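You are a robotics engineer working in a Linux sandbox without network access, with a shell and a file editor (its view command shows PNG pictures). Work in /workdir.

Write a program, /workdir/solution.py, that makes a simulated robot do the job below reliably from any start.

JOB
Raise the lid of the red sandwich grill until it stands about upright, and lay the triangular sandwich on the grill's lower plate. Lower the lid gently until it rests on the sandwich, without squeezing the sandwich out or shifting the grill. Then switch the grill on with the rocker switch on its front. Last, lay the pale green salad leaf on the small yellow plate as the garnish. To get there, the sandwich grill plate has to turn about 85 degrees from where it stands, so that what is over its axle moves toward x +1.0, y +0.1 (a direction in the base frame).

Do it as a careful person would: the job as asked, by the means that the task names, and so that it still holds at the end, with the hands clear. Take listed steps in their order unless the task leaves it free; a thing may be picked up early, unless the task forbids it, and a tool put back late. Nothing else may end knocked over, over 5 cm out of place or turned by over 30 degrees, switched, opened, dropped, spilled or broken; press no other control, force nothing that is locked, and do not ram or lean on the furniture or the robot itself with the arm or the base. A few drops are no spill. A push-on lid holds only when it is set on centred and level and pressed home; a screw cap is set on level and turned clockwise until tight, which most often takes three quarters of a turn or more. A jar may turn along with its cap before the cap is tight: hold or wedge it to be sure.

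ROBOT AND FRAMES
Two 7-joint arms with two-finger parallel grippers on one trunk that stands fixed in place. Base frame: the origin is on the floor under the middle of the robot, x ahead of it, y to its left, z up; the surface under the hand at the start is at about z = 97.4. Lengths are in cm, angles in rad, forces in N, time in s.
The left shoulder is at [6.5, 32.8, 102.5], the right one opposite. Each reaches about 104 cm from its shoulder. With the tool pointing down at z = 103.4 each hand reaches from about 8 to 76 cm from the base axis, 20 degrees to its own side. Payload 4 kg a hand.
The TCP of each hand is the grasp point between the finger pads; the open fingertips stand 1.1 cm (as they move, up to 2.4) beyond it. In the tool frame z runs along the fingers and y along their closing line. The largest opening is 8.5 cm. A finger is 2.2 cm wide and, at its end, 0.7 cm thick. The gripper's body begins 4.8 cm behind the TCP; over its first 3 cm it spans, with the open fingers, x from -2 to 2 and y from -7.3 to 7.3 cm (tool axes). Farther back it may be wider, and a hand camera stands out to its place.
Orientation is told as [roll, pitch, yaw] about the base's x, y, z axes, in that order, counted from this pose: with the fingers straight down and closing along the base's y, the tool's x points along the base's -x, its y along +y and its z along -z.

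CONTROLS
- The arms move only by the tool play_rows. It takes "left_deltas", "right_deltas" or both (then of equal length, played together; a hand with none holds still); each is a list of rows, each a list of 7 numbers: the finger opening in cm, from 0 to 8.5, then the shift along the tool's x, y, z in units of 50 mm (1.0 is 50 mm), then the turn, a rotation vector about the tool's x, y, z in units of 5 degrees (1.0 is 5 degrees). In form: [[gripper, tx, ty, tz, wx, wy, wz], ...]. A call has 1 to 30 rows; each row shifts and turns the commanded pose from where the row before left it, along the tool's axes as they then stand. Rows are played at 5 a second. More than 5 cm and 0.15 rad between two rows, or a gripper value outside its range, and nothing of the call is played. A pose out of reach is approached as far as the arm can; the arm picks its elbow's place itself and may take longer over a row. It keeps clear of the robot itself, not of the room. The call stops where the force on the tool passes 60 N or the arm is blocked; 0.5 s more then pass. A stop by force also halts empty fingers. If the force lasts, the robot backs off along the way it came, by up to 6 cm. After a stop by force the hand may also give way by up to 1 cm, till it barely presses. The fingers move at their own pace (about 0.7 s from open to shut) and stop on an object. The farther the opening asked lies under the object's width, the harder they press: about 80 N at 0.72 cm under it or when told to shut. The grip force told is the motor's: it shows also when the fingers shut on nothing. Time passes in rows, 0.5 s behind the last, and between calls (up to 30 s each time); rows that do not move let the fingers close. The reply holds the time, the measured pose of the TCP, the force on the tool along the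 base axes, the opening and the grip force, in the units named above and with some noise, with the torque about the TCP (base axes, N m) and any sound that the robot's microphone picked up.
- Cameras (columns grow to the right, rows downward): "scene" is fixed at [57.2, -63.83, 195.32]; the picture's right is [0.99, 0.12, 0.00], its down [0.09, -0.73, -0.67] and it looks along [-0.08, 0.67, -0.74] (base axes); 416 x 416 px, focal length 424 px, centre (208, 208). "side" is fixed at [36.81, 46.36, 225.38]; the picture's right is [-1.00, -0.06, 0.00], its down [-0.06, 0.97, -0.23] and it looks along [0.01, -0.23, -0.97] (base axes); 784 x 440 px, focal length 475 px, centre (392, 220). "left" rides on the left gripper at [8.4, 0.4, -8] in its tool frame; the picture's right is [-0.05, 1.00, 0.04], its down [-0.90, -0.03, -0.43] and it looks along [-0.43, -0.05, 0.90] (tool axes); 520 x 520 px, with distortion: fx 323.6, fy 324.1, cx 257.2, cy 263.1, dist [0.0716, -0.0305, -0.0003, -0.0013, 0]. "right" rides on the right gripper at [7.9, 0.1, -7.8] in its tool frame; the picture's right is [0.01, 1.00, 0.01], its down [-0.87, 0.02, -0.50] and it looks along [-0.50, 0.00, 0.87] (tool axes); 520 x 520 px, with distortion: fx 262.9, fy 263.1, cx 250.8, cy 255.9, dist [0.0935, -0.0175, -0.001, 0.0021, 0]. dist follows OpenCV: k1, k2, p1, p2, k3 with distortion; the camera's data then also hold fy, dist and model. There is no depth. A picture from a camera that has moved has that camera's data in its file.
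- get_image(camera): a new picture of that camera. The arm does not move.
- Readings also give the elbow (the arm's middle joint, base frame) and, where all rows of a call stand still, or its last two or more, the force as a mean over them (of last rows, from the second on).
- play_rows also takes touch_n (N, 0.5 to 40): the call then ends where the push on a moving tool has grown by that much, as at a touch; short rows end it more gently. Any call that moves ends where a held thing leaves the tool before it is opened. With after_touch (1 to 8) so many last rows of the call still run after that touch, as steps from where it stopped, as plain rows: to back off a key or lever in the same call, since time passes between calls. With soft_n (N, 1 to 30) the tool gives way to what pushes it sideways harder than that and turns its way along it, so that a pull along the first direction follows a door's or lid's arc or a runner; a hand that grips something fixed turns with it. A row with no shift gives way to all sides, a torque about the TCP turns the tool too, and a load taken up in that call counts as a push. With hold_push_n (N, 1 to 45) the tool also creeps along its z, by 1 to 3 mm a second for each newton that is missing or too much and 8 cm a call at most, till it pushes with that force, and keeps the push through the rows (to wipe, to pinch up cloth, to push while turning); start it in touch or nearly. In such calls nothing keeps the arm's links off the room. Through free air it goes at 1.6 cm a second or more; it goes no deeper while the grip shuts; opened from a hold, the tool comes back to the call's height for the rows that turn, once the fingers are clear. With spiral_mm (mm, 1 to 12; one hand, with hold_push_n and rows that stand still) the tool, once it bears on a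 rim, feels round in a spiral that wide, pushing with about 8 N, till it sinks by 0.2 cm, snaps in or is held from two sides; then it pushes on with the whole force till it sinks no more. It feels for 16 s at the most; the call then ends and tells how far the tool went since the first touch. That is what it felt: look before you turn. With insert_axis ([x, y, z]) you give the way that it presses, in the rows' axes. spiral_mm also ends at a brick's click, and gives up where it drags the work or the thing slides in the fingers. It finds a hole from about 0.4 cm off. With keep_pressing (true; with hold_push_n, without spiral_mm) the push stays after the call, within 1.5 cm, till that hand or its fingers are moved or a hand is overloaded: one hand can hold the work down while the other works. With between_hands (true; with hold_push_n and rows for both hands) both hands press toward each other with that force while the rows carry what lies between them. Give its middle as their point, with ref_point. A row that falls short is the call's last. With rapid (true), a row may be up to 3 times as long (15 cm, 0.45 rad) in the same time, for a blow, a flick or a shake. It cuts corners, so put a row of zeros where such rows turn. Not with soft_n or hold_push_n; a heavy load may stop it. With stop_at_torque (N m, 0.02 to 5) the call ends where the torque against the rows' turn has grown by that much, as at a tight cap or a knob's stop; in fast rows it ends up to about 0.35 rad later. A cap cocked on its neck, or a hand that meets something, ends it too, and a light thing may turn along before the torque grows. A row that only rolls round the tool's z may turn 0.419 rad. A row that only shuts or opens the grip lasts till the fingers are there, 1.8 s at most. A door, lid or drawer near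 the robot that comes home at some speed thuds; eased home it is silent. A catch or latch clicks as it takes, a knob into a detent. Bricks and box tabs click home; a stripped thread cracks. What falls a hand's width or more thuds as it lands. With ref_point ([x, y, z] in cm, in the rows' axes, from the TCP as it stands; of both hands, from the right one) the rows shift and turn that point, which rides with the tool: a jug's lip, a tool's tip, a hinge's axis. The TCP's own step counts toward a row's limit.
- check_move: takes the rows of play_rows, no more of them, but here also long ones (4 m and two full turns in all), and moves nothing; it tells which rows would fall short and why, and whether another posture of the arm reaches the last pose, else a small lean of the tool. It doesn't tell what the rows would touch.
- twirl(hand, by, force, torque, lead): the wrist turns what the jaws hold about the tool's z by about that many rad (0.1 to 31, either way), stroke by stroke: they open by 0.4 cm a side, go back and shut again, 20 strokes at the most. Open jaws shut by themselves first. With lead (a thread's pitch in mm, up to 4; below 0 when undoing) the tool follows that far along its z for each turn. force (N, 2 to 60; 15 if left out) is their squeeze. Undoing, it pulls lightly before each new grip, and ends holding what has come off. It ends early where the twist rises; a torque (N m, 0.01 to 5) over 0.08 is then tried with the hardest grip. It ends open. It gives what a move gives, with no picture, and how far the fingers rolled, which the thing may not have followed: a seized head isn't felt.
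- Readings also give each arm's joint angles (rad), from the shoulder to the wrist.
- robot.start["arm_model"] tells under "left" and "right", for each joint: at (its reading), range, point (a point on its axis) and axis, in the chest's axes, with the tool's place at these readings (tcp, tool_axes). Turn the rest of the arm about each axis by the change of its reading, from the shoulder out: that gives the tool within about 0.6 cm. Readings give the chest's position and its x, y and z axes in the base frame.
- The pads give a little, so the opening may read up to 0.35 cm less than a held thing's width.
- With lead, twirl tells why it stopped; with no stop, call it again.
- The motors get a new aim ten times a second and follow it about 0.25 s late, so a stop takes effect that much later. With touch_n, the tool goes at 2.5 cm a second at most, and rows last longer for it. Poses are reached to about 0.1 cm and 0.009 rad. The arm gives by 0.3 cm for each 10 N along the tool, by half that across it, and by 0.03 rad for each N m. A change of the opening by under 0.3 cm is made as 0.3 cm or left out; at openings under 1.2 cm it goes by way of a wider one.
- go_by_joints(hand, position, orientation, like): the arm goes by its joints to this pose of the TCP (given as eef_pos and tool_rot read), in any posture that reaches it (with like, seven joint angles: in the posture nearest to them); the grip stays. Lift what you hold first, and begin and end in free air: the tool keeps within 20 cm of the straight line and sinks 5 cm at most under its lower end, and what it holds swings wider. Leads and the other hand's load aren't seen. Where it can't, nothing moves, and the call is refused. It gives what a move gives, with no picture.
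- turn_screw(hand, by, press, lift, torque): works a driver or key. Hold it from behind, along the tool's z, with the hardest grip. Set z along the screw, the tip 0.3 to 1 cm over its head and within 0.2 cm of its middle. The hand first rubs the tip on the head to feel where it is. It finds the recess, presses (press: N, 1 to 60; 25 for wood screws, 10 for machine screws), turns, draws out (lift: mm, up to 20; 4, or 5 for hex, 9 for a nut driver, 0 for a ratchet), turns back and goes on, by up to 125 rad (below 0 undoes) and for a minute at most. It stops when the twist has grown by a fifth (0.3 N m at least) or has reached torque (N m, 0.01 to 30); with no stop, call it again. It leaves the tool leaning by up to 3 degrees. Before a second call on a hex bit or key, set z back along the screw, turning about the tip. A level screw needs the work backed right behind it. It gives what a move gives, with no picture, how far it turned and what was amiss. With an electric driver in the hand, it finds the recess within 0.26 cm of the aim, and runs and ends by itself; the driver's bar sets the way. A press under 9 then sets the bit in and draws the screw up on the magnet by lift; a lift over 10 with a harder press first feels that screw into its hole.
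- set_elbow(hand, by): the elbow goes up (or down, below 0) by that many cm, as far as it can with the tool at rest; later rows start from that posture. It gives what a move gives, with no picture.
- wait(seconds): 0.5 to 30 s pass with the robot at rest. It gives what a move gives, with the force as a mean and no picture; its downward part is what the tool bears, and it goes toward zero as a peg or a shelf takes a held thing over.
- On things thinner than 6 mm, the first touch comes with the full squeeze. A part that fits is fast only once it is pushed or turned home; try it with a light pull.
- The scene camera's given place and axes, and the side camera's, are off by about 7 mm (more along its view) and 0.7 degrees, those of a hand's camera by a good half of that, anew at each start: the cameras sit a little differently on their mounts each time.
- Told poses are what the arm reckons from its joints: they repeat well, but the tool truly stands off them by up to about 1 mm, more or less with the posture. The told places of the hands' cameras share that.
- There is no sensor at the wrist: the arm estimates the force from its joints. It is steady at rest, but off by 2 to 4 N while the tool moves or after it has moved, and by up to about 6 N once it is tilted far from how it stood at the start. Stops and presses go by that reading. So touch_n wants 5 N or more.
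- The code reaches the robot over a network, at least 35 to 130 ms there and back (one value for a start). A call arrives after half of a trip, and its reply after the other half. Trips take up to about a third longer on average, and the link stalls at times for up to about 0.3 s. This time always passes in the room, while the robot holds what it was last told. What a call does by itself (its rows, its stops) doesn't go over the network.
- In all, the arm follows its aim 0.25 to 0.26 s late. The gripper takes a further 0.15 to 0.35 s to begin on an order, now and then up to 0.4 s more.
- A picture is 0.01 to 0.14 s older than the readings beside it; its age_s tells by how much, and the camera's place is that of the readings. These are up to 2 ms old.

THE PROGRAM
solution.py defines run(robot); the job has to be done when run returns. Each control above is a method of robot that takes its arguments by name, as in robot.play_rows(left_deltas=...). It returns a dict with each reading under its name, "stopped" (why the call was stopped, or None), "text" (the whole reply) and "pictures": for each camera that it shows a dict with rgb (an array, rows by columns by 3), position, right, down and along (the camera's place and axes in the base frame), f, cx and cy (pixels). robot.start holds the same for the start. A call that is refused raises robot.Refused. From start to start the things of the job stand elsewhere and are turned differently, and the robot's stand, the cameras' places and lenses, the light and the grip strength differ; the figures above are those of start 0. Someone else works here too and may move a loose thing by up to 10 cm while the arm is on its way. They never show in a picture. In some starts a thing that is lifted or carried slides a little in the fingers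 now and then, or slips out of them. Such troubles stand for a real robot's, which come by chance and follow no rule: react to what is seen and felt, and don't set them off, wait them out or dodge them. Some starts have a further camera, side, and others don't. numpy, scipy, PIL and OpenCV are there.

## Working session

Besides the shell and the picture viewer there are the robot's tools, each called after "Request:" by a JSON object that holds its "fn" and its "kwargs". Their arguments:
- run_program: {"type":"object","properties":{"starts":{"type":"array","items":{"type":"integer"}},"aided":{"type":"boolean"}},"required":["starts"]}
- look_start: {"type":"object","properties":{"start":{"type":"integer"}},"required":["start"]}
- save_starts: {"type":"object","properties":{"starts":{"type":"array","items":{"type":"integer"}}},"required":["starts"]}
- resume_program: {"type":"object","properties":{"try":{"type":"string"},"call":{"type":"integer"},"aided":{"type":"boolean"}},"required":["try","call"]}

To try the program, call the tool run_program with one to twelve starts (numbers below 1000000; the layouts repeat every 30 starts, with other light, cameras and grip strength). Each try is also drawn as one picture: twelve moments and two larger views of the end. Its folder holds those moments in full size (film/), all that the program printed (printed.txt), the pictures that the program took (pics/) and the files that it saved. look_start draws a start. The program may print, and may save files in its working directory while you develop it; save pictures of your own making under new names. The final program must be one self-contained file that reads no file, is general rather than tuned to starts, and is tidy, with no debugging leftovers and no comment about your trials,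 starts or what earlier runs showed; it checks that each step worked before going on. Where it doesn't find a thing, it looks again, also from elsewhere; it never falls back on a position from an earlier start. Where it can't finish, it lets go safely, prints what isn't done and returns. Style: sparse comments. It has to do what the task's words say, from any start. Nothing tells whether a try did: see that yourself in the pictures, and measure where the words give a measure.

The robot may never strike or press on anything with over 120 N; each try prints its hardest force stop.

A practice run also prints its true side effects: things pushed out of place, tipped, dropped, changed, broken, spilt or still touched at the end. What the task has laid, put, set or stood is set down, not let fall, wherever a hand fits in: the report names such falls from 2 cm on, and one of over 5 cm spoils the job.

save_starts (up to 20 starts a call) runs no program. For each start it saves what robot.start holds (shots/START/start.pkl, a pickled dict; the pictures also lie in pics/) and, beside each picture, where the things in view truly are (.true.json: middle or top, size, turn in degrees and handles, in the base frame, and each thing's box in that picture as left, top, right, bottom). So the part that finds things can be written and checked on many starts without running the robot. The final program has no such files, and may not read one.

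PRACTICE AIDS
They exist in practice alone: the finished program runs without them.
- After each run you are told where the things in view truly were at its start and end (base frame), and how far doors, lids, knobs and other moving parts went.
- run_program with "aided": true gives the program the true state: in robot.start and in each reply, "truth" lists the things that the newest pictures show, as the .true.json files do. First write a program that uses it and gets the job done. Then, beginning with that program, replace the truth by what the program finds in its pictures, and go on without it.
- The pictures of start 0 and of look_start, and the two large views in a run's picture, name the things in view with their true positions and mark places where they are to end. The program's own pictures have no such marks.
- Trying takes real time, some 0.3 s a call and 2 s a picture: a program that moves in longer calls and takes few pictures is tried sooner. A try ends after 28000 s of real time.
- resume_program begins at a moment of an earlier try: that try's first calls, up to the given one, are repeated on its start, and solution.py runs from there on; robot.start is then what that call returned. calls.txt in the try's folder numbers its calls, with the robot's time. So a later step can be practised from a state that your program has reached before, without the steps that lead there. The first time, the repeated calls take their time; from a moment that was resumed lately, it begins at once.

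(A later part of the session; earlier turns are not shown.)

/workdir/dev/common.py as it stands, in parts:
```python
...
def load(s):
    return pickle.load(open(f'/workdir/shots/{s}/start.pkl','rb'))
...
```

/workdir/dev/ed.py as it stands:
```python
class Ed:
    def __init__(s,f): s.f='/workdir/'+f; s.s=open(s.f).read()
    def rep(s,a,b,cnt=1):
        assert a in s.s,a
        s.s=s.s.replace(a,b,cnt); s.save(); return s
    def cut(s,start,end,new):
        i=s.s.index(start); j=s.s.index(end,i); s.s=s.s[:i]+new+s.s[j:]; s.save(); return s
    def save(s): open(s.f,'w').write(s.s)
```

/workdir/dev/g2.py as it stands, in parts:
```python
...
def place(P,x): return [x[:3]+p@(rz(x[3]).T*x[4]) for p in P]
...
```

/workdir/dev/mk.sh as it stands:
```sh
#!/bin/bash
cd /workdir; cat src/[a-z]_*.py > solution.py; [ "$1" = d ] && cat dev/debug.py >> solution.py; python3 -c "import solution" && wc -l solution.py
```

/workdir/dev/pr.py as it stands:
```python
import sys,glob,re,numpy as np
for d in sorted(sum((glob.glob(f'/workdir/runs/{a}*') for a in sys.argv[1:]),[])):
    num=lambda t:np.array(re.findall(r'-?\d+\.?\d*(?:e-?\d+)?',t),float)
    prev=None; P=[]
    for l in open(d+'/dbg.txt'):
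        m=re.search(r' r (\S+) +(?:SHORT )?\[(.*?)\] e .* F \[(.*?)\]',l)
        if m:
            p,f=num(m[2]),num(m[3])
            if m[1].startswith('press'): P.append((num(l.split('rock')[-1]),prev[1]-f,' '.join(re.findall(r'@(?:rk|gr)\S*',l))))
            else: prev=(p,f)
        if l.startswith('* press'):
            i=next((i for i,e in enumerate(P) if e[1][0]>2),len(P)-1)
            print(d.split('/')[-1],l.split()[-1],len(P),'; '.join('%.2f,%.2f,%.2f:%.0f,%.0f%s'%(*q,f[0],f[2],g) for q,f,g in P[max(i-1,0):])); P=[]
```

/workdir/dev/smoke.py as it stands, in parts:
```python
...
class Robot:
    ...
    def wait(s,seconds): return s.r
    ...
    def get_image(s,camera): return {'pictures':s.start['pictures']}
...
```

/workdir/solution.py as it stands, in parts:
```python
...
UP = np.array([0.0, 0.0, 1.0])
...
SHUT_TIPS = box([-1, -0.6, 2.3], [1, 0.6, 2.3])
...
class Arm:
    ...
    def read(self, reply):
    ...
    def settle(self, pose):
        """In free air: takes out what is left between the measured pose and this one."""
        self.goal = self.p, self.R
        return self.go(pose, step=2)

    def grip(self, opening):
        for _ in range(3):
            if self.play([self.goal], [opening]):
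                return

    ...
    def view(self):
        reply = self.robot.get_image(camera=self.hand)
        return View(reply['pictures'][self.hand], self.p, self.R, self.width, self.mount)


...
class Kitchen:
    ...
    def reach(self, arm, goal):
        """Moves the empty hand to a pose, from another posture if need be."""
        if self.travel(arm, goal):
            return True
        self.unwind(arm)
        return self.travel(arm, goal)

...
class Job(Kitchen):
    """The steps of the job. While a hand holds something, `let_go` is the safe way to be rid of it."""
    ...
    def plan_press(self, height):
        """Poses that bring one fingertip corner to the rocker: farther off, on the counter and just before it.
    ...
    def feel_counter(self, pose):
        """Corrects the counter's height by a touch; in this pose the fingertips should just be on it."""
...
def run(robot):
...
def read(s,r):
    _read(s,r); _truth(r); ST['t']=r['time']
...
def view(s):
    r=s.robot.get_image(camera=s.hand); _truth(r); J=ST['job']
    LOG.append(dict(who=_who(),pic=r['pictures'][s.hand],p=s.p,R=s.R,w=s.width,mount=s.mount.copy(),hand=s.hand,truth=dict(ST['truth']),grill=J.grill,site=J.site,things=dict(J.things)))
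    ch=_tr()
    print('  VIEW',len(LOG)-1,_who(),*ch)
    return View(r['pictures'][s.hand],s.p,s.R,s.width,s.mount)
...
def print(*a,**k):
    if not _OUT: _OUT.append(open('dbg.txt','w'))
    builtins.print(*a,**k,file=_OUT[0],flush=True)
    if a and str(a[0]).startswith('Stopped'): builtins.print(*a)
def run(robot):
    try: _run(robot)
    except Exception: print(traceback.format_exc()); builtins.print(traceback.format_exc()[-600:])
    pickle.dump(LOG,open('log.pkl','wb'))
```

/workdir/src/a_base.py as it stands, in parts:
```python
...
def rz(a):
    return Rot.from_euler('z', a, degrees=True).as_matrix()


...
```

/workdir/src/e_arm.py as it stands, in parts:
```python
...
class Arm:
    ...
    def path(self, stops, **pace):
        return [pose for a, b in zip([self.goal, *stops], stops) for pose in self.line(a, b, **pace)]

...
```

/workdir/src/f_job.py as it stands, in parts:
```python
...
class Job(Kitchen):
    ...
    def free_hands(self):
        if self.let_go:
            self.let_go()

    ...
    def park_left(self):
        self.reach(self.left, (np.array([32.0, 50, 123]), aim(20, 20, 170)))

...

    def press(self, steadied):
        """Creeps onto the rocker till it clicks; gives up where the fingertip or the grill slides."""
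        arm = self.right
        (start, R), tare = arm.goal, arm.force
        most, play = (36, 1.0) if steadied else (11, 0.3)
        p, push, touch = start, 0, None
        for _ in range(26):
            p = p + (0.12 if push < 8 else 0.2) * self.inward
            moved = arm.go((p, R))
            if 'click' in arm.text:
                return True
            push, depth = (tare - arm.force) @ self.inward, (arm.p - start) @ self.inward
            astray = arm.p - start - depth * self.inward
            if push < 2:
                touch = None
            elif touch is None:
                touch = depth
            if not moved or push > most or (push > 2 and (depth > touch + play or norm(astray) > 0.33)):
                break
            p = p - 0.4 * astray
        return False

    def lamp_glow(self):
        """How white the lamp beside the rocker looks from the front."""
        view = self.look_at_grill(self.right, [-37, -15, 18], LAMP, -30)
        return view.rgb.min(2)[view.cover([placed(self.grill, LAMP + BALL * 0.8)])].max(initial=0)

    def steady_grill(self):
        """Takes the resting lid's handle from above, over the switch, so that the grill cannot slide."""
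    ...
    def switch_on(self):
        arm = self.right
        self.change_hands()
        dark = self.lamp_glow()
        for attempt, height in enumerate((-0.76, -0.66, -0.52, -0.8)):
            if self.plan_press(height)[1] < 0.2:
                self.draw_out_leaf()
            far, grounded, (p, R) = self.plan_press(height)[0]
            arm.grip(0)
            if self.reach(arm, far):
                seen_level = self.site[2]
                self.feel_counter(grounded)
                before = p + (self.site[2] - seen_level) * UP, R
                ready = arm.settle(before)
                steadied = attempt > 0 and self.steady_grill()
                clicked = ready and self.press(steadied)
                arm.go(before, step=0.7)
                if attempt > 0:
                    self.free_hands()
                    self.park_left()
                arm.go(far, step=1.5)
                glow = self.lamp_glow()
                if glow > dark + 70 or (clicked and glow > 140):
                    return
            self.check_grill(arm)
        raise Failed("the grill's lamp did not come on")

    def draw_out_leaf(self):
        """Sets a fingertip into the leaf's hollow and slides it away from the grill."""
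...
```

View /workdir/pics/s.png

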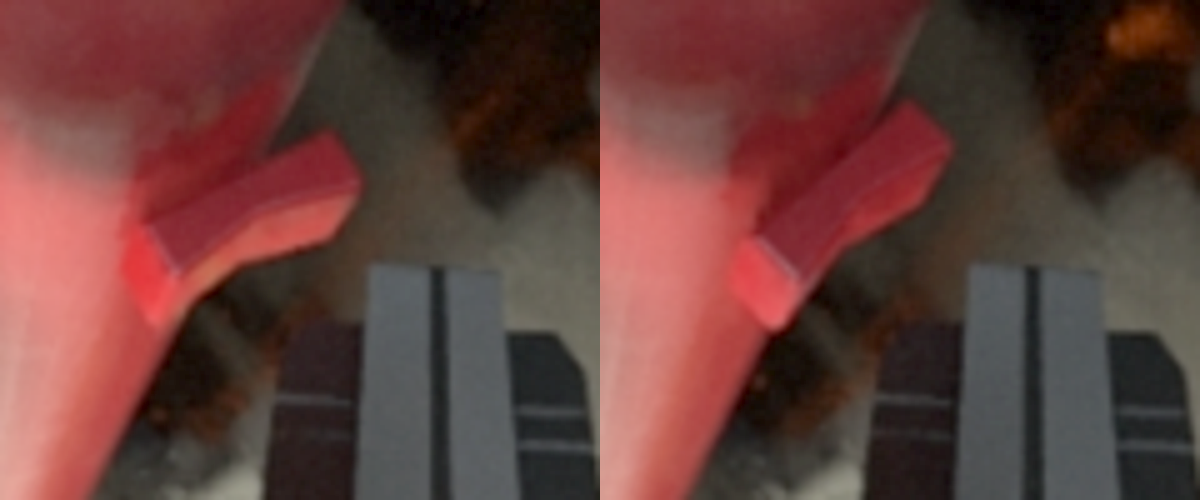

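```bash
cd /workdir; cat dev/x_rock2.py; cat dev/x_rock.py | head -50; ls runs | tail -40 | tr '\n' ' '
```

```text
def run(robot):
    im=robot.get_image(camera='right'); st=dict(robot.start); st['pictures']=im['pictures']
    class Rb:
        start=st; Refused=robot.Refused; play_rows=staticmethod(robot.play_rows); get_image=staticmethod(robot.get_image)
    arm=Arm(Rb,'right'); arm.opening=0
    sw=[t for t in im['truth'] if 'switch' in t['name']][0]; pv=np.array(sw['pivot']); a=np.array(sw['axis']); u=np.array([-a[1],a[0],0]); l=np.cross(UP,u)
    R=aim(bearing(u)+15,45,150); C=SHUT_TIPS@R.T; lead=C[(C@u).argmax()]; B=np.array([u,l,UP])
    at=lambda x,y,z:(pv+np.array([x,y,z])@B-lead,R)
    arm.go(at(-4,0,1.5),step=1); arm.go(at(-1.1,0,-.7),step=1); arm.settle(at(-1.1,0,-.7))
    r=robot.play_rows(left_deltas=[[1.55,0,0,0,0,0,0]]); print(r['left_width'],r['left_gripper_force'],r['left_force'])
    arm.go(at(-1.1,0,-2),step=0.07,touch_n=5); print('touch',(B@(arm.p+lead-pv)).round(2),round(arm.p[2]+C[:,2].min(),2),arm.force,arm.stopped)
    arm.settle(at(-1.1,0,-.72)); arm.settle(at(-1.0,0,-.72)); f0=arm.force; z=-.72
    for x in np.arange(-.85,2.5,.12):
        arm.go(at(x,0,z)); f=B@(f0-arm.force); q=B@(arm.p+lead-pv)
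        print(q.round(2),f.round(1),'click' in arm.text)
        if f[0]>2: z-=0.025
        if f[0]>30 or 'click' in arm.text or q[0]>0.4: break
import numpy as np
from scipy.spatial.transform import Rotation as Rot
DOWN=np.diag([-1.,1,-1])
def run(robot):
    r=robot.start; R=Rot.from_euler('xyz',r['right_tool_rot']).as_matrix()@DOWN
    sw=[t for t in robot.get_image(camera='right')['truth'] if 'switch' in t['name']][0]; pv=np.array(sw['pivot']); a=np.array(sw['axis']); inw=np.array([-a[1],a[0],0]); UP=np.array([0,0,1.])
    C=np.array([[x,y,2.4] for x in(-1.1,1.1) for y in(-.7,.7)])@R.T; lead=C[(C@inw).argmax()]
    def go(d):
        r=robot.play_rows(right_deltas=[[0,*(d@R/5).tolist(),0,0,0]]); return np.array(r['right_eef_pos']),np.array(r['right_force'])
    def probe(d,n,first):
        p,f0=go(d*first)
        for i in range(1,n):
            p,f=go(d*0.1)
            if (f0-f)@d>3: break
        go(-d*(first+0.1*i)); return p,(f-f0).round(1)
    p,f=probe(-UP,16,0.1); print('counter: lowest corner at',round(p[2]+C[:,2].min(),2),'lead above lowest',round(lead[2]-C[:,2].min(),2),f)
    for dz in (0,-.2,-.15,-.15,-.1):
        go(dz*UP); p,f=probe(inw,14,0.4); q=p+lead-pv; print('x%.2f z%.2f'%(q@inw,q[2]),f)
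014_start24 014_start29 014_start4 014_start6 015_start22 015_start24 015_start29 015_start6 016_start22 016_start24 016_start29 016_start6 017_start29 018_start29 019_start24 019_start6 019_start8 020_start6 021_start6 022_start6 023_start1 023_start28 023_start29 023_start9 024_start41 024_start42 024_start43 024_start44 024_start45 024_start46 024_start47 024_start48 025_start49 025_start50 025_start51 025_start53 025_start55 025_start56 025_start57 025_start67 
```

```bash
cd /workdir; cat > dev/xs.py <<'E'
# xs.py RUN VIEW experiment.py : builds a solution that restores the job's state of that view and runs go(job)
import sys,pickle,subprocess,numpy as np
L=pickle.load(open(f'/workdir/runs/{sys.argv[1]}/log.pkl','rb')); i=int(sys.argv[2]); e=L[i]
m={h:[x['mount'] for x in L[:i+1] if x['hand']==h] for h in('left','right')}
subprocess.run('/workdir/dev/mk.sh d',shell=True)
A=lambda v:f'np.array({np.round(v,5).tolist()})'
s=open('/workdir/dev/'+sys.argv[3]).read()+f'''
def _run(robot):
    st=dict(robot.start); st['pictures']={{}}
    for h in('left','right'): st['pictures'].update(robot.get_image(camera=h)['pictures'])
    st.update({{k:v for k,v in robot.wait(seconds=0.5).items() if k!='pictures'}})
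    class Rb:
        start=st
        def __getattr__(s,n): return getattr(robot,n)
    job=ST['job']=Job(Rb()); job.grill={A(e['grill'])}; job.site={A(e['site'])}
    job.things={{{', '.join(f'{k!r}:{A(v)}' for k,v in e['things'].items())}}}
    job.left.mount[:]={A(m['left'][-1])}; job.right.mount[:]={A(m['right'][-1] if m['right'] else np.zeros(6))}
    for a in(job.left,job.right): a.opening=float(np.clip(a.width,0,8.5))
    go(job)
'''
open('/workdir/solution.py','a').write(s)
E
cat > dev/x_down.py <<'E'

def go(job):
    arm=job.right; arm.view()
    for height,slope in ((-0.5,1.2),(-0.5,2.0),(-0.6,0.8)):
        far,grounded,(p,R)=job.plan_press(height)[0]; arm.grip(0); job.reach(arm,far)
        z=job.site[2]; job.feel_counter(grounded); p=p+(job.site[2]-z)*UP; before=p,R; arm.settle(before); arm.view()
        tare=arm.force; u=job.inward; B=np.array([u,np.cross(UP,u),UP]); c=SHUT_TIPS@R.T; lead=c[(c@u).argmax()]; f=np.zeros(3); touched=False; o=[]
        for i in range(26):
            touched=touched or f[0]>2.5
            p=p+0.12*u-(0.12*slope*UP if touched else 0); arm.go((p,R)); f=B@(tare-arm.force); T=ST['truth']
            q=B@(arm.p+lead-T['sandwich grill switch']['pivot'])
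            if touched or f[0]>1: o.append('%.2f,%.2f,%.2f:%.0f,%.0f,%.0f r%s %s'%(*q,*f,T['sandwich grill switch']['now'],T['sandwich grill switch']['pivot'][:2]))
            if 'click' in arm.text or f[0]>28 or q[2]<-1.1: break
        builtins.print(height,slope,*o,'click' in arm.text,sep='\n'); ck='click' in arm.text
        arm.go(before,step=.7); arm.go(far,step=1.5); arm.view(); builtins.print(ST['truth']['sandwich grill switch'])
        if ck: break
E
python3 dev/xs.py 025_start55 15 x_down.py
```

```text
1351 solution.py
```

Request:
{"fn": "resume_program", "kwargs": {"try": "025_start55", "call": 83, "aided": true}}

```text
start 55: the program ran to its end; ended at 189 s after 26 calls; force stops 0; side effects: none; picture: runs/026_start55/film.png
truly, at the start (base frame, cm): sandwich grill plate middle [71.3, 14.8, 106.8], turned to -0.0 degrees (shut 0.0, open 100.0); sandwich middle [42.1, 44.9, 99.3], turned 157.0 degrees; sandwich grill switch middle [59.9, 2.3, 99.8], turned to -7.0 degrees (shut -7.0, open 7.0); endive leaf middle [38.6, 19.2, 97.6], turned -113.0 degrees; used plate middle [51.5, -22.6, 97.9], turned -175.0 degrees; rice cup middle [51.1, -41.2, 101.4], turned -51.0 degrees; toaster oven temperature dial middle [58.6, 48.1, 117.4], turned to 0.0 degrees (shut 0.0, open 270.0); toaster oven timer dial middle [58.6, 48.1, 106.8], turned to 0.0 degrees (shut 0.0, open 270.0); rice cooker heat dial middle [62.0, -26.4, 102.4], turned to 210.0 degrees (shut 210.0, open 0.0); popping corn cup middle [66.2, -49.0, 101.4], turned -94.0 degrees; can cupboard drawer middle [54.7, 31.4, 81.4], slid to 0.0 (shut 0.0, open 43.5); rice cooker lid middle [75.9, -25.6, 119.8], turned -87.0 degrees; rice cooker middle [75.9,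 -25.6, 107.0], turned -87.0 degrees; sandwich grill middle [73.8, 14.9, 100.4], turned -87.0 degrees; toaster oven door middle [58.8, 71.6, 112.2], turned to -0.0 degrees (shut 0.0, open 88.0)
truly, at the end (base frame, cm): sandwich grill plate middle [72.4, 14.9, 110.0], turned to 12.7 degrees (shut 0.0, open 100.0); sandwich middle [71.3, 15.8, 105.2]; second sandwich grill plate top [72.2, 14.8, 103.1], turned -86.0 degrees; sandwich grill switch middle [60.2, 2.3, 99.8], turned to 7.0 degrees (shut -7.0, open 7.0); endive leaf middle [38.6, 19.2, 97.6], turned -113.0 degrees; used plate middle [51.5, -22.6, 97.9], turned -175.0 degrees; sandwich grill middle [74.0, 15.0, 100.4], turned -86.0 degrees; toaster oven temperature dial middle [58.6, 48.1, 117.4], turned to 0.0 degrees (shut 0.0, open 270.0); rice cooker heat dial middle [62.0, -26.4, 102.4], turned to 210.0 degrees (shut 210.0, open 0.0); toaster oven timer dial middle [58.6, 48.1, 106.8], turned to 0.0 degrees (shut 0.0, open 270.0); rice cooker middle [75.9, -25.6, 107.0], turned -87.0 degrees; toaster oven door middle [58.8, 71.6, 112.2], turned to -0.0 degrees (shut 0.0, open 88.0); can cupboard drawer middle [54.7, 31.4, 81.4], slid to 0.0 (shut 0.0, open 43.5); bread roll middle [45.8, 76.2, 99.8], turned -33.0 degrees; rice cooker lid middle [75.9, -25.6, 119.8], turned -87.0 degrees; rice cup middle [51.1, -41.2, 101.4], turned -51.0 degrees
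truly, parts that move: sandwich grill plate turns from 0 (shut) to 100 (open) degrees: -0 at the start, -0 to 100 on the way, 12.7 at the end; sandwich grill switch turns from -7 (shut) to 7 (open) degrees: -7 at the start, -7 to 7 on the way, 7 at the end; toaster oven temperature dial turns from 0 (shut) to 270 (open) degrees: 0 at the start, 0 to 0 on the way, 0 at the end; toaster oven timer dial turns from 0 (shut) to 270 (open) degrees: 0 at the start, 0 to 0 on the way, 0 at the end; rice cooker heat dial turns from 210 (shut) to 0 (open) degrees: 210 at the start, 210 to 210 on the way, 210 at the end; can cupboard drawer slides from 0 (shut) to 435 (open) mm: 0 at the start, 0 to 0 on the way, 0 at the end; toaster oven door turns from 0 (shut) to 88 (open) degrees: -0 at the start, -0 to -0 on the way, -0 at the end
-0.5
1.2
-0.43,0.10,-0.41:2,1,0 r-7.0 [60.1, 2.3]
-0.38,0.09,-0.42:3,0,0 r-7.0 [60.1, 2.3]
-0.36,0.10,-0.43:7,2,-1 r-6.8 [60.1, 2.3]
-0.35,0.10,-0.44:10,3,-3 r-6.7 [60.1, 2.3]
-0.35,0.11,-0.46:13,3,-5 r-6.6 [60.1, 2.3]
-0.33,0.14,-0.48:15,3,-7 r-6.4 [60.1, 2.3]
-0.31,0.17,-0.59:15,3,-7 r-6.2 [60.1, 2.3]
-0.37,0.22,-0.72:18,5,-8 r-6.0 [60.2, 2.3]
0.03,0.19,-1.27:9,0,-3 r7.0 [60.3, 2.3]
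True
{'name': 'sandwich grill switch', 'centre': [60.2, 2.3, 99.8], 'handles': [[60.1, 2.3, 99.0]], 'moves': 'turns', 'axis': [0.07, -1.0, 0.0], 'pivot': [60.4, 2.3, 99.8], 'now': 7.0, 'shut_open': [-7.0, 7.0]}
```

```bash
cd /workdir; python3 - <<'E'
import sys; sys.path.insert(0,'dev')
from ed import Ed
e=Ed('src/f_job.py')
e.cut('    def press(self, steadied):','    def lamp_glow','''    def press(self, steadied):
        """Pushes the rocker's lower wing in, bit by bit; tells whether it clicked.

        The push slants down, which adds leverage and holds the grill in place. Once it is
        as hard as the grill bears, the fingertip strokes on toward the end of the wing.
        """
        arm, axes = self.right, rz(self.grill[3])
        start, R = arm.goal
        most, play = (38, 0.8) if steadied else (28, 0.22)
        arm.go((start + 0.12 * self.inward, R))
        tare, touch = arm.force, 0
        for _ in range(36):
            push = (tare - arm.force) @ self.inward
            depth, aside, rise = (arm.p - start) @ axes
            if 'click' in arm.text or arm.stopped or rise < -0.75 or depth > 1.3 + play:
                break
            if push < 2.5:
                touch, step = depth, [0.12, 0, 0]
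            elif push < most and depth < touch + play:
                step = [0.12, -0.4 * aside, -0.14 - 0.5 * rise]
            else:
                step = [0, -0.4 * aside, -0.13]
            arm.go((arm.goal[0] + axes @ step, R))
        clicked = 'click' in arm.text
        arm.go((arm.p - (arm.p - start) @ self.inward * self.inward, R), step=0.7)
        return clicked

''')
e.cut('        for attempt, height in enumerate((-0.76','                glow = self.lamp_glow()','''        for height, firmly in ((-0.6, False), (-0.45, True), (-0.3, True), (-0.7, True)):
            if self.plan_press(height)[1] < 0.2:
                self.draw_out_leaf()
            far, grounded, (p, R) = self.plan_press(height)[0]
            arm.grip(0)
            if self.reach(arm, far):
                seen_level = self.site[2]
                self.feel_counter(grounded)
                ready = arm.settle((p + (self.site[2] - seen_level) * UP, R))
                clicked = ready and self.press(firmly and self.steady_grill())
                if firmly:
                    self.free_hands()
                    self.park_left()
                arm.go(far, step=1.5)
''')
E
cat > dev/x_on.py <<'E'

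def go(job):
    job.change_hands=lambda:None
    job.switch_on()
E
python3 dev/xs.py 025_start55 15 x_on.py
```

```text
1353 solution.py
```

Request:
{"fn": "resume_program", "kwargs": {"try": "025_start55", "call": 83, "aided": true}}

```text
start 55: the program ran to its end; ended at 244 s after 67 calls; force stops 0; side effects: none; picture: runs/027_start55/film.png
truly, at the start (base frame, cm): sandwich grill plate middle [71.3, 14.8, 106.8], turned to -0.0 degrees (shut 0.0, open 100.0); sandwich middle [42.1, 44.9, 99.3], turned 157.0 degrees; sandwich grill switch middle [59.9, 2.3, 99.8], turned to -7.0 degrees (shut -7.0, open 7.0); endive leaf middle [38.6, 19.2, 97.6], turned -113.0 degrees; used plate middle [51.5, -22.6, 97.9], turned -175.0 degrees; rice cup middle [51.1, -41.2, 101.4], turned -51.0 degrees; toaster oven temperature dial middle [58.6, 48.1, 117.4], turned to 0.0 degrees (shut 0.0, open 270.0); toaster oven timer dial middle [58.6, 48.1, 106.8], turned to 0.0 degrees (shut 0.0, open 270.0); rice cooker heat dial middle [62.0, -26.4, 102.4], turned to 210.0 degrees (shut 210.0, open 0.0); popping corn cup middle [66.2, -49.0, 101.4], turned -94.0 degrees; can cupboard drawer middle [54.7, 31.4, 81.4], slid to 0.0 (shut 0.0, open 43.5); rice cooker lid middle [75.9, -25.6, 119.8], turned -87.0 degrees; rice cooker middle [75.9, -25.6, 107.0], turned -87.0 degrees; sandwich grill middle [73.8, 14.9, 100.4], turned -87.0 degrees; toaster oven door middle [58.8, 71.6, 112.2], turned to -0.0 degrees (shut 0.0, open 88.0)
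truly, at the end (base frame, cm): sandwich grill plate middle [72.5, 15.0, 110.0], turned to 12.6 degrees (shut 0.0, open 100.0); sandwich grill switch middle [60.3, 2.3, 99.8], turned to 7.0 degrees (shut -7.0, open 7.0); endive leaf middle [38.6, 19.2, 97.6], turned -113.0 degrees; used plate middle [51.5, -22.6, 97.9], turned -175.0 degrees; toaster oven temperature dial middle [58.6, 48.1, 117.4], turned to 0.0 degrees (shut 0.0, open 270.0); sandwich grill middle [74.1, 15.1, 100.4], turned -86.0 degrees; rice cooker heat dial middle [62.0, -26.4, 102.4], turned to 210.0 degrees (shut 210.0, open 0.0); toaster oven timer dial middle [58.6, 48.1, 106.8], turned to 0.0 degrees (shut 0.0, open 270.0); toaster oven door middle [58.8, 71.6, 112.2], turned to -0.0 degrees (shut 0.0, open 88.0); rice cooker middle [75.9, -25.6, 107.0], turned -87.0 degrees; rice cooker lid middle [75.9, -25.6, 119.8], turned -87.0 degrees; bread roll middle [45.8, 76.2, 99.8], turned -33.0 degrees; rice cup middle [51.1, -41.2, 101.4], turned -51.0 degrees; can cupboard drawer middle [54.7, 31.4, 81.4], slid to 0.0 (shut 0.0, open 43.5)
truly, parts that move: sandwich grill plate turns from 0 (shut) to 100 (open) degrees: -0 at the start, -0 to 12.7 on the way, 12.6 at the end; sandwich grill switch turns from -7 (shut) to 7 (open) degrees: -7 at the start, -7 to 7 on the way, 7 at the end; toaster oven temperature dial turns from 0 (shut) to 270 (open) degrees: 0 at the start, 0 to 0 on the way, 0 at the end; toaster oven timer dial turns from 0 (shut) to 270 (open) degrees: 0 at the start, 0 to 0 on the way, 0 at the end; rice cooker heat dial turns from 210 (shut) to 0 (open) degrees: 210 at the start, 210 to 210 on the way, 210 at the end; can cupboard drawer slides from 0 (shut) to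 435 (open) mm: 0 at the start, 0 to 0 on the way, 0 at the end; toaster oven door turns from 0 (shut) to 88 (open) degrees: -0 at the start, -0 to -0 on the way, -0 at the end
```

```bash
cd /workdir; python3 dev/pr.py 027; python3 dev/xs.py 025_start50 15 x_on.py
```

```text
027_start55 False 16 -0.43,0.08,-0.51:1,0; -0.41,0.07,-0.52:2,0; -0.35,0.10,-0.51:5,-1; -0.34,0.10,-0.51:8,-3; -0.34,0.10,-0.52:11,-5@rk-6.5; -0.34,0.11,-0.53:14,-7; -0.26,0.10,-0.61:14,-7@rk-6.0; -0.29,0.12,-0.72:15,-7; -0.33,0.13,-0.79:13,-6; -0.35,0.17,-0.85:11,-4; -0.15,0.12,-1.28:6,-4@rk-6.8 @gr[74.0,15.0,100.4](-86.0,0); -1.30,0.06,-1.25:-1,0
027_start55 True 19 -0.35,0.12,-0.31:1,-1; -0.34,0.13,-0.32:3,-1; -0.33,0.13,-0.33:6,-3; -0.32,0.13,-0.32:11,-7; -0.31,0.14,-0.34:14,-8; -0.29,0.11,-0.39:17,-10@rk-6.3; -0.28,0.17,-0.51:18,-9; -0.26,0.19,-0.56:20,-10@rk-5.8; -0.27,0.18,-0.60:19,-8@rk-3.5; 0.12,0.18,-1.28:10,1@rk7.0; -1.36,0.10,-1.21:-2,-1
1353 solution.py
```

Request:
{"fn": "resume_program", "kwargs": {"try": "025_start50", "call": 85, "aided": true}}

```text
start 50: the program ran to its end; ended at 188 s after 24 calls; force stops 0; side effects: none; picture: runs/028_start50/film.png
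truly, at the start (base frame, cm): sandwich grill plate middle [66.5, 11.3, 105.6], turned to -0.0 degrees (shut 0.0, open 100.0); sandwich middle [45.1, 33.4, 98.3], turned 69.0 degrees; sandwich grill switch middle [54.5, -0.1, 98.8], turned to -7.0 degrees (shut -7.0, open 7.0); endive leaf middle [39.7, 4.8, 96.6], turned -150.0 degrees; used plate middle [38.9, -22.4, 96.9], turned -168.0 degrees; rice cup middle [43.9, -43.3, 100.4], turned -31.0 degrees; rice cooker heat dial middle [54.6, -28.3, 101.3], turned to 210.0 degrees (shut 210.0, open 0.0); toaster oven temperature dial middle [56.4, 44.6, 116.0], turned to 0.0 degrees (shut 0.0, open 270.0); toaster oven timer dial middle [56.4, 44.6, 105.7], turned to 0.0 degrees (shut 0.0, open 270.0); popping corn cup middle [57.4, -48.7, 100.4], turned -134.0 degrees; rice cooker lid middle [68.2, -28.4, 118.4], turned -91.0 degrees; rice cooker middle [68.2, -28.4, 105.8], turned -91.0 degrees; can cupboard drawer middle [51.5, 28.7, 80.8], slid to 0.0 (shut 0.0, open 42.6); toaster oven door middle [58.2, 67.6, 110.9], turned to -0.0 degrees (shut 0.0, open 88.0); sandwich grill middle [68.9, 11.2, 99.4], turned -91.0 degrees
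truly, at the end (base frame, cm): sandwich grill plate middle [67.4, 11.3, 108.8], turned to 12.6 degrees (shut 0.0, open 100.0); sandwich middle [66.8, 10.3, 104.0]; sandwich grill switch middle [54.6, -0.1, 98.8], turned to 7.0 degrees (shut -7.0, open 7.0); endive leaf middle [39.7, 4.8, 96.6], turned -150.0 degrees; used plate middle [38.9, -22.4, 96.9], turned -168.0 degrees; toaster oven temperature dial middle [56.4, 44.6, 116.0], turned to 0.0 degrees (shut 0.0, open 270.0); sandwich grill middle [69.0, 11.3, 99.4], turned -91.0 degrees; rice cooker heat dial middle [54.6, -28.3, 101.3], turned to 210.0 degrees (shut 210.0, open 0.0); toaster oven timer dial middle [56.4, 44.6, 105.7], turned to 0.0 degrees (shut 0.0, open 270.0); toaster oven door middle [58.2, 67.6, 110.9], turned to -0.0 degrees (shut 0.0, open 88.0); rice cooker middle [68.2, -28.4, 105.8], turned -91.0 degrees; rice cooker lid middle [68.2, -28.4, 118.4], turned -91.0 degrees; bread roll middle [45.0, 76.0, 98.8], turned -143.0 degrees; can cupboard drawer middle [51.5, 28.7, 80.8], slid to 0.0 (shut 0.0, open 42.6); rice cup middle [43.9, -43.3, 100.4], turned -31.0 degrees
truly, parts that move: sandwich grill plate turns from 0 (shut) to 100 (open) degrees: -0 at the start, -0 to 100 on the way, 12.6 at the end; sandwich grill switch turns from -7 (shut) to 7 (open) degrees: -7 at the start, -7 to 7 on the way, 7 at the end; rice cooker heat dial turns from 210 (shut) to 0 (open) degrees: 210 at the start, 210 to 210 on the way, 210 at the end; toaster oven temperature dial turns from 0 (shut) to 270 (open) degrees: 0 at the start, 0 to 0 on the way, 0 at the end; toaster oven timer dial turns from 0 (shut) to 270 (open) degrees: 0 at the start, 0 to 0 on the way, 0 at the end; can cupboard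 drawer slides from 0 (shut) to 426 (open) mm: 0 at the start, 0 to 0 on the way, 0 at the end; toaster oven door turns from 0 (shut) to 88 (open) degrees: -0 at the start, -0 to -0 on the way, -0 at the end
```

```bash
cd /workdir; python3 dev/pr.py 028
```

```text
028_start50 True 11 -0.54,0.13,-0.51:1,-1; -0.51,0.10,-0.51:2,-1; -0.47,0.08,-0.53:5,-1; -0.46,0.09,-0.53:8,-3@rk-6.5; -0.45,0.09,-0.54:10,-5; -0.45,0.09,-0.54:13,-7@rk-6.0; -0.27,0.12,-0.71:12,-4@rk7.0; -0.97,0.06,-0.78:-1,-1
```

```bash
cd /workdir; python3 - <<'E'
import sys; sys.path.insert(0,'dev')
from ed import Ed
e=Ed('src/f_job.py')
e.rep('(28, 0.22)','(28, 0.35)').rep('step = [0, -0.4 * aside, -0.13]','step = [0.07, -0.4 * aside, -0.13]').rep('((-0.6, False), (-0.45, True)','((-0.56, False), (-0.45, True)')
E
dev/mk.sh d; python3 dev/smoke.py
cat > dev/s.sh <<'E'
#!/bin/bash
cd /workdir; python3 dev/sm.py $1 | sed -E 's/<[0-9]+:(press|switch_on)[^>]*@sw[^>]*>//g; s/<([0-9]+):(press|switch_on)<[a-z_<]*@/<\1@/g; s/H0,0,42,90 //g; s/ w8\.[45][0-9]?\/0\.[0-9]//g' | cut -c1-800
E
chmod +x dev/s.sh
```

```text
1353 solution.py
Stopped: the leaf did not get onto the plate. Not done: laying the leaf on the plate.
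calls 168
```

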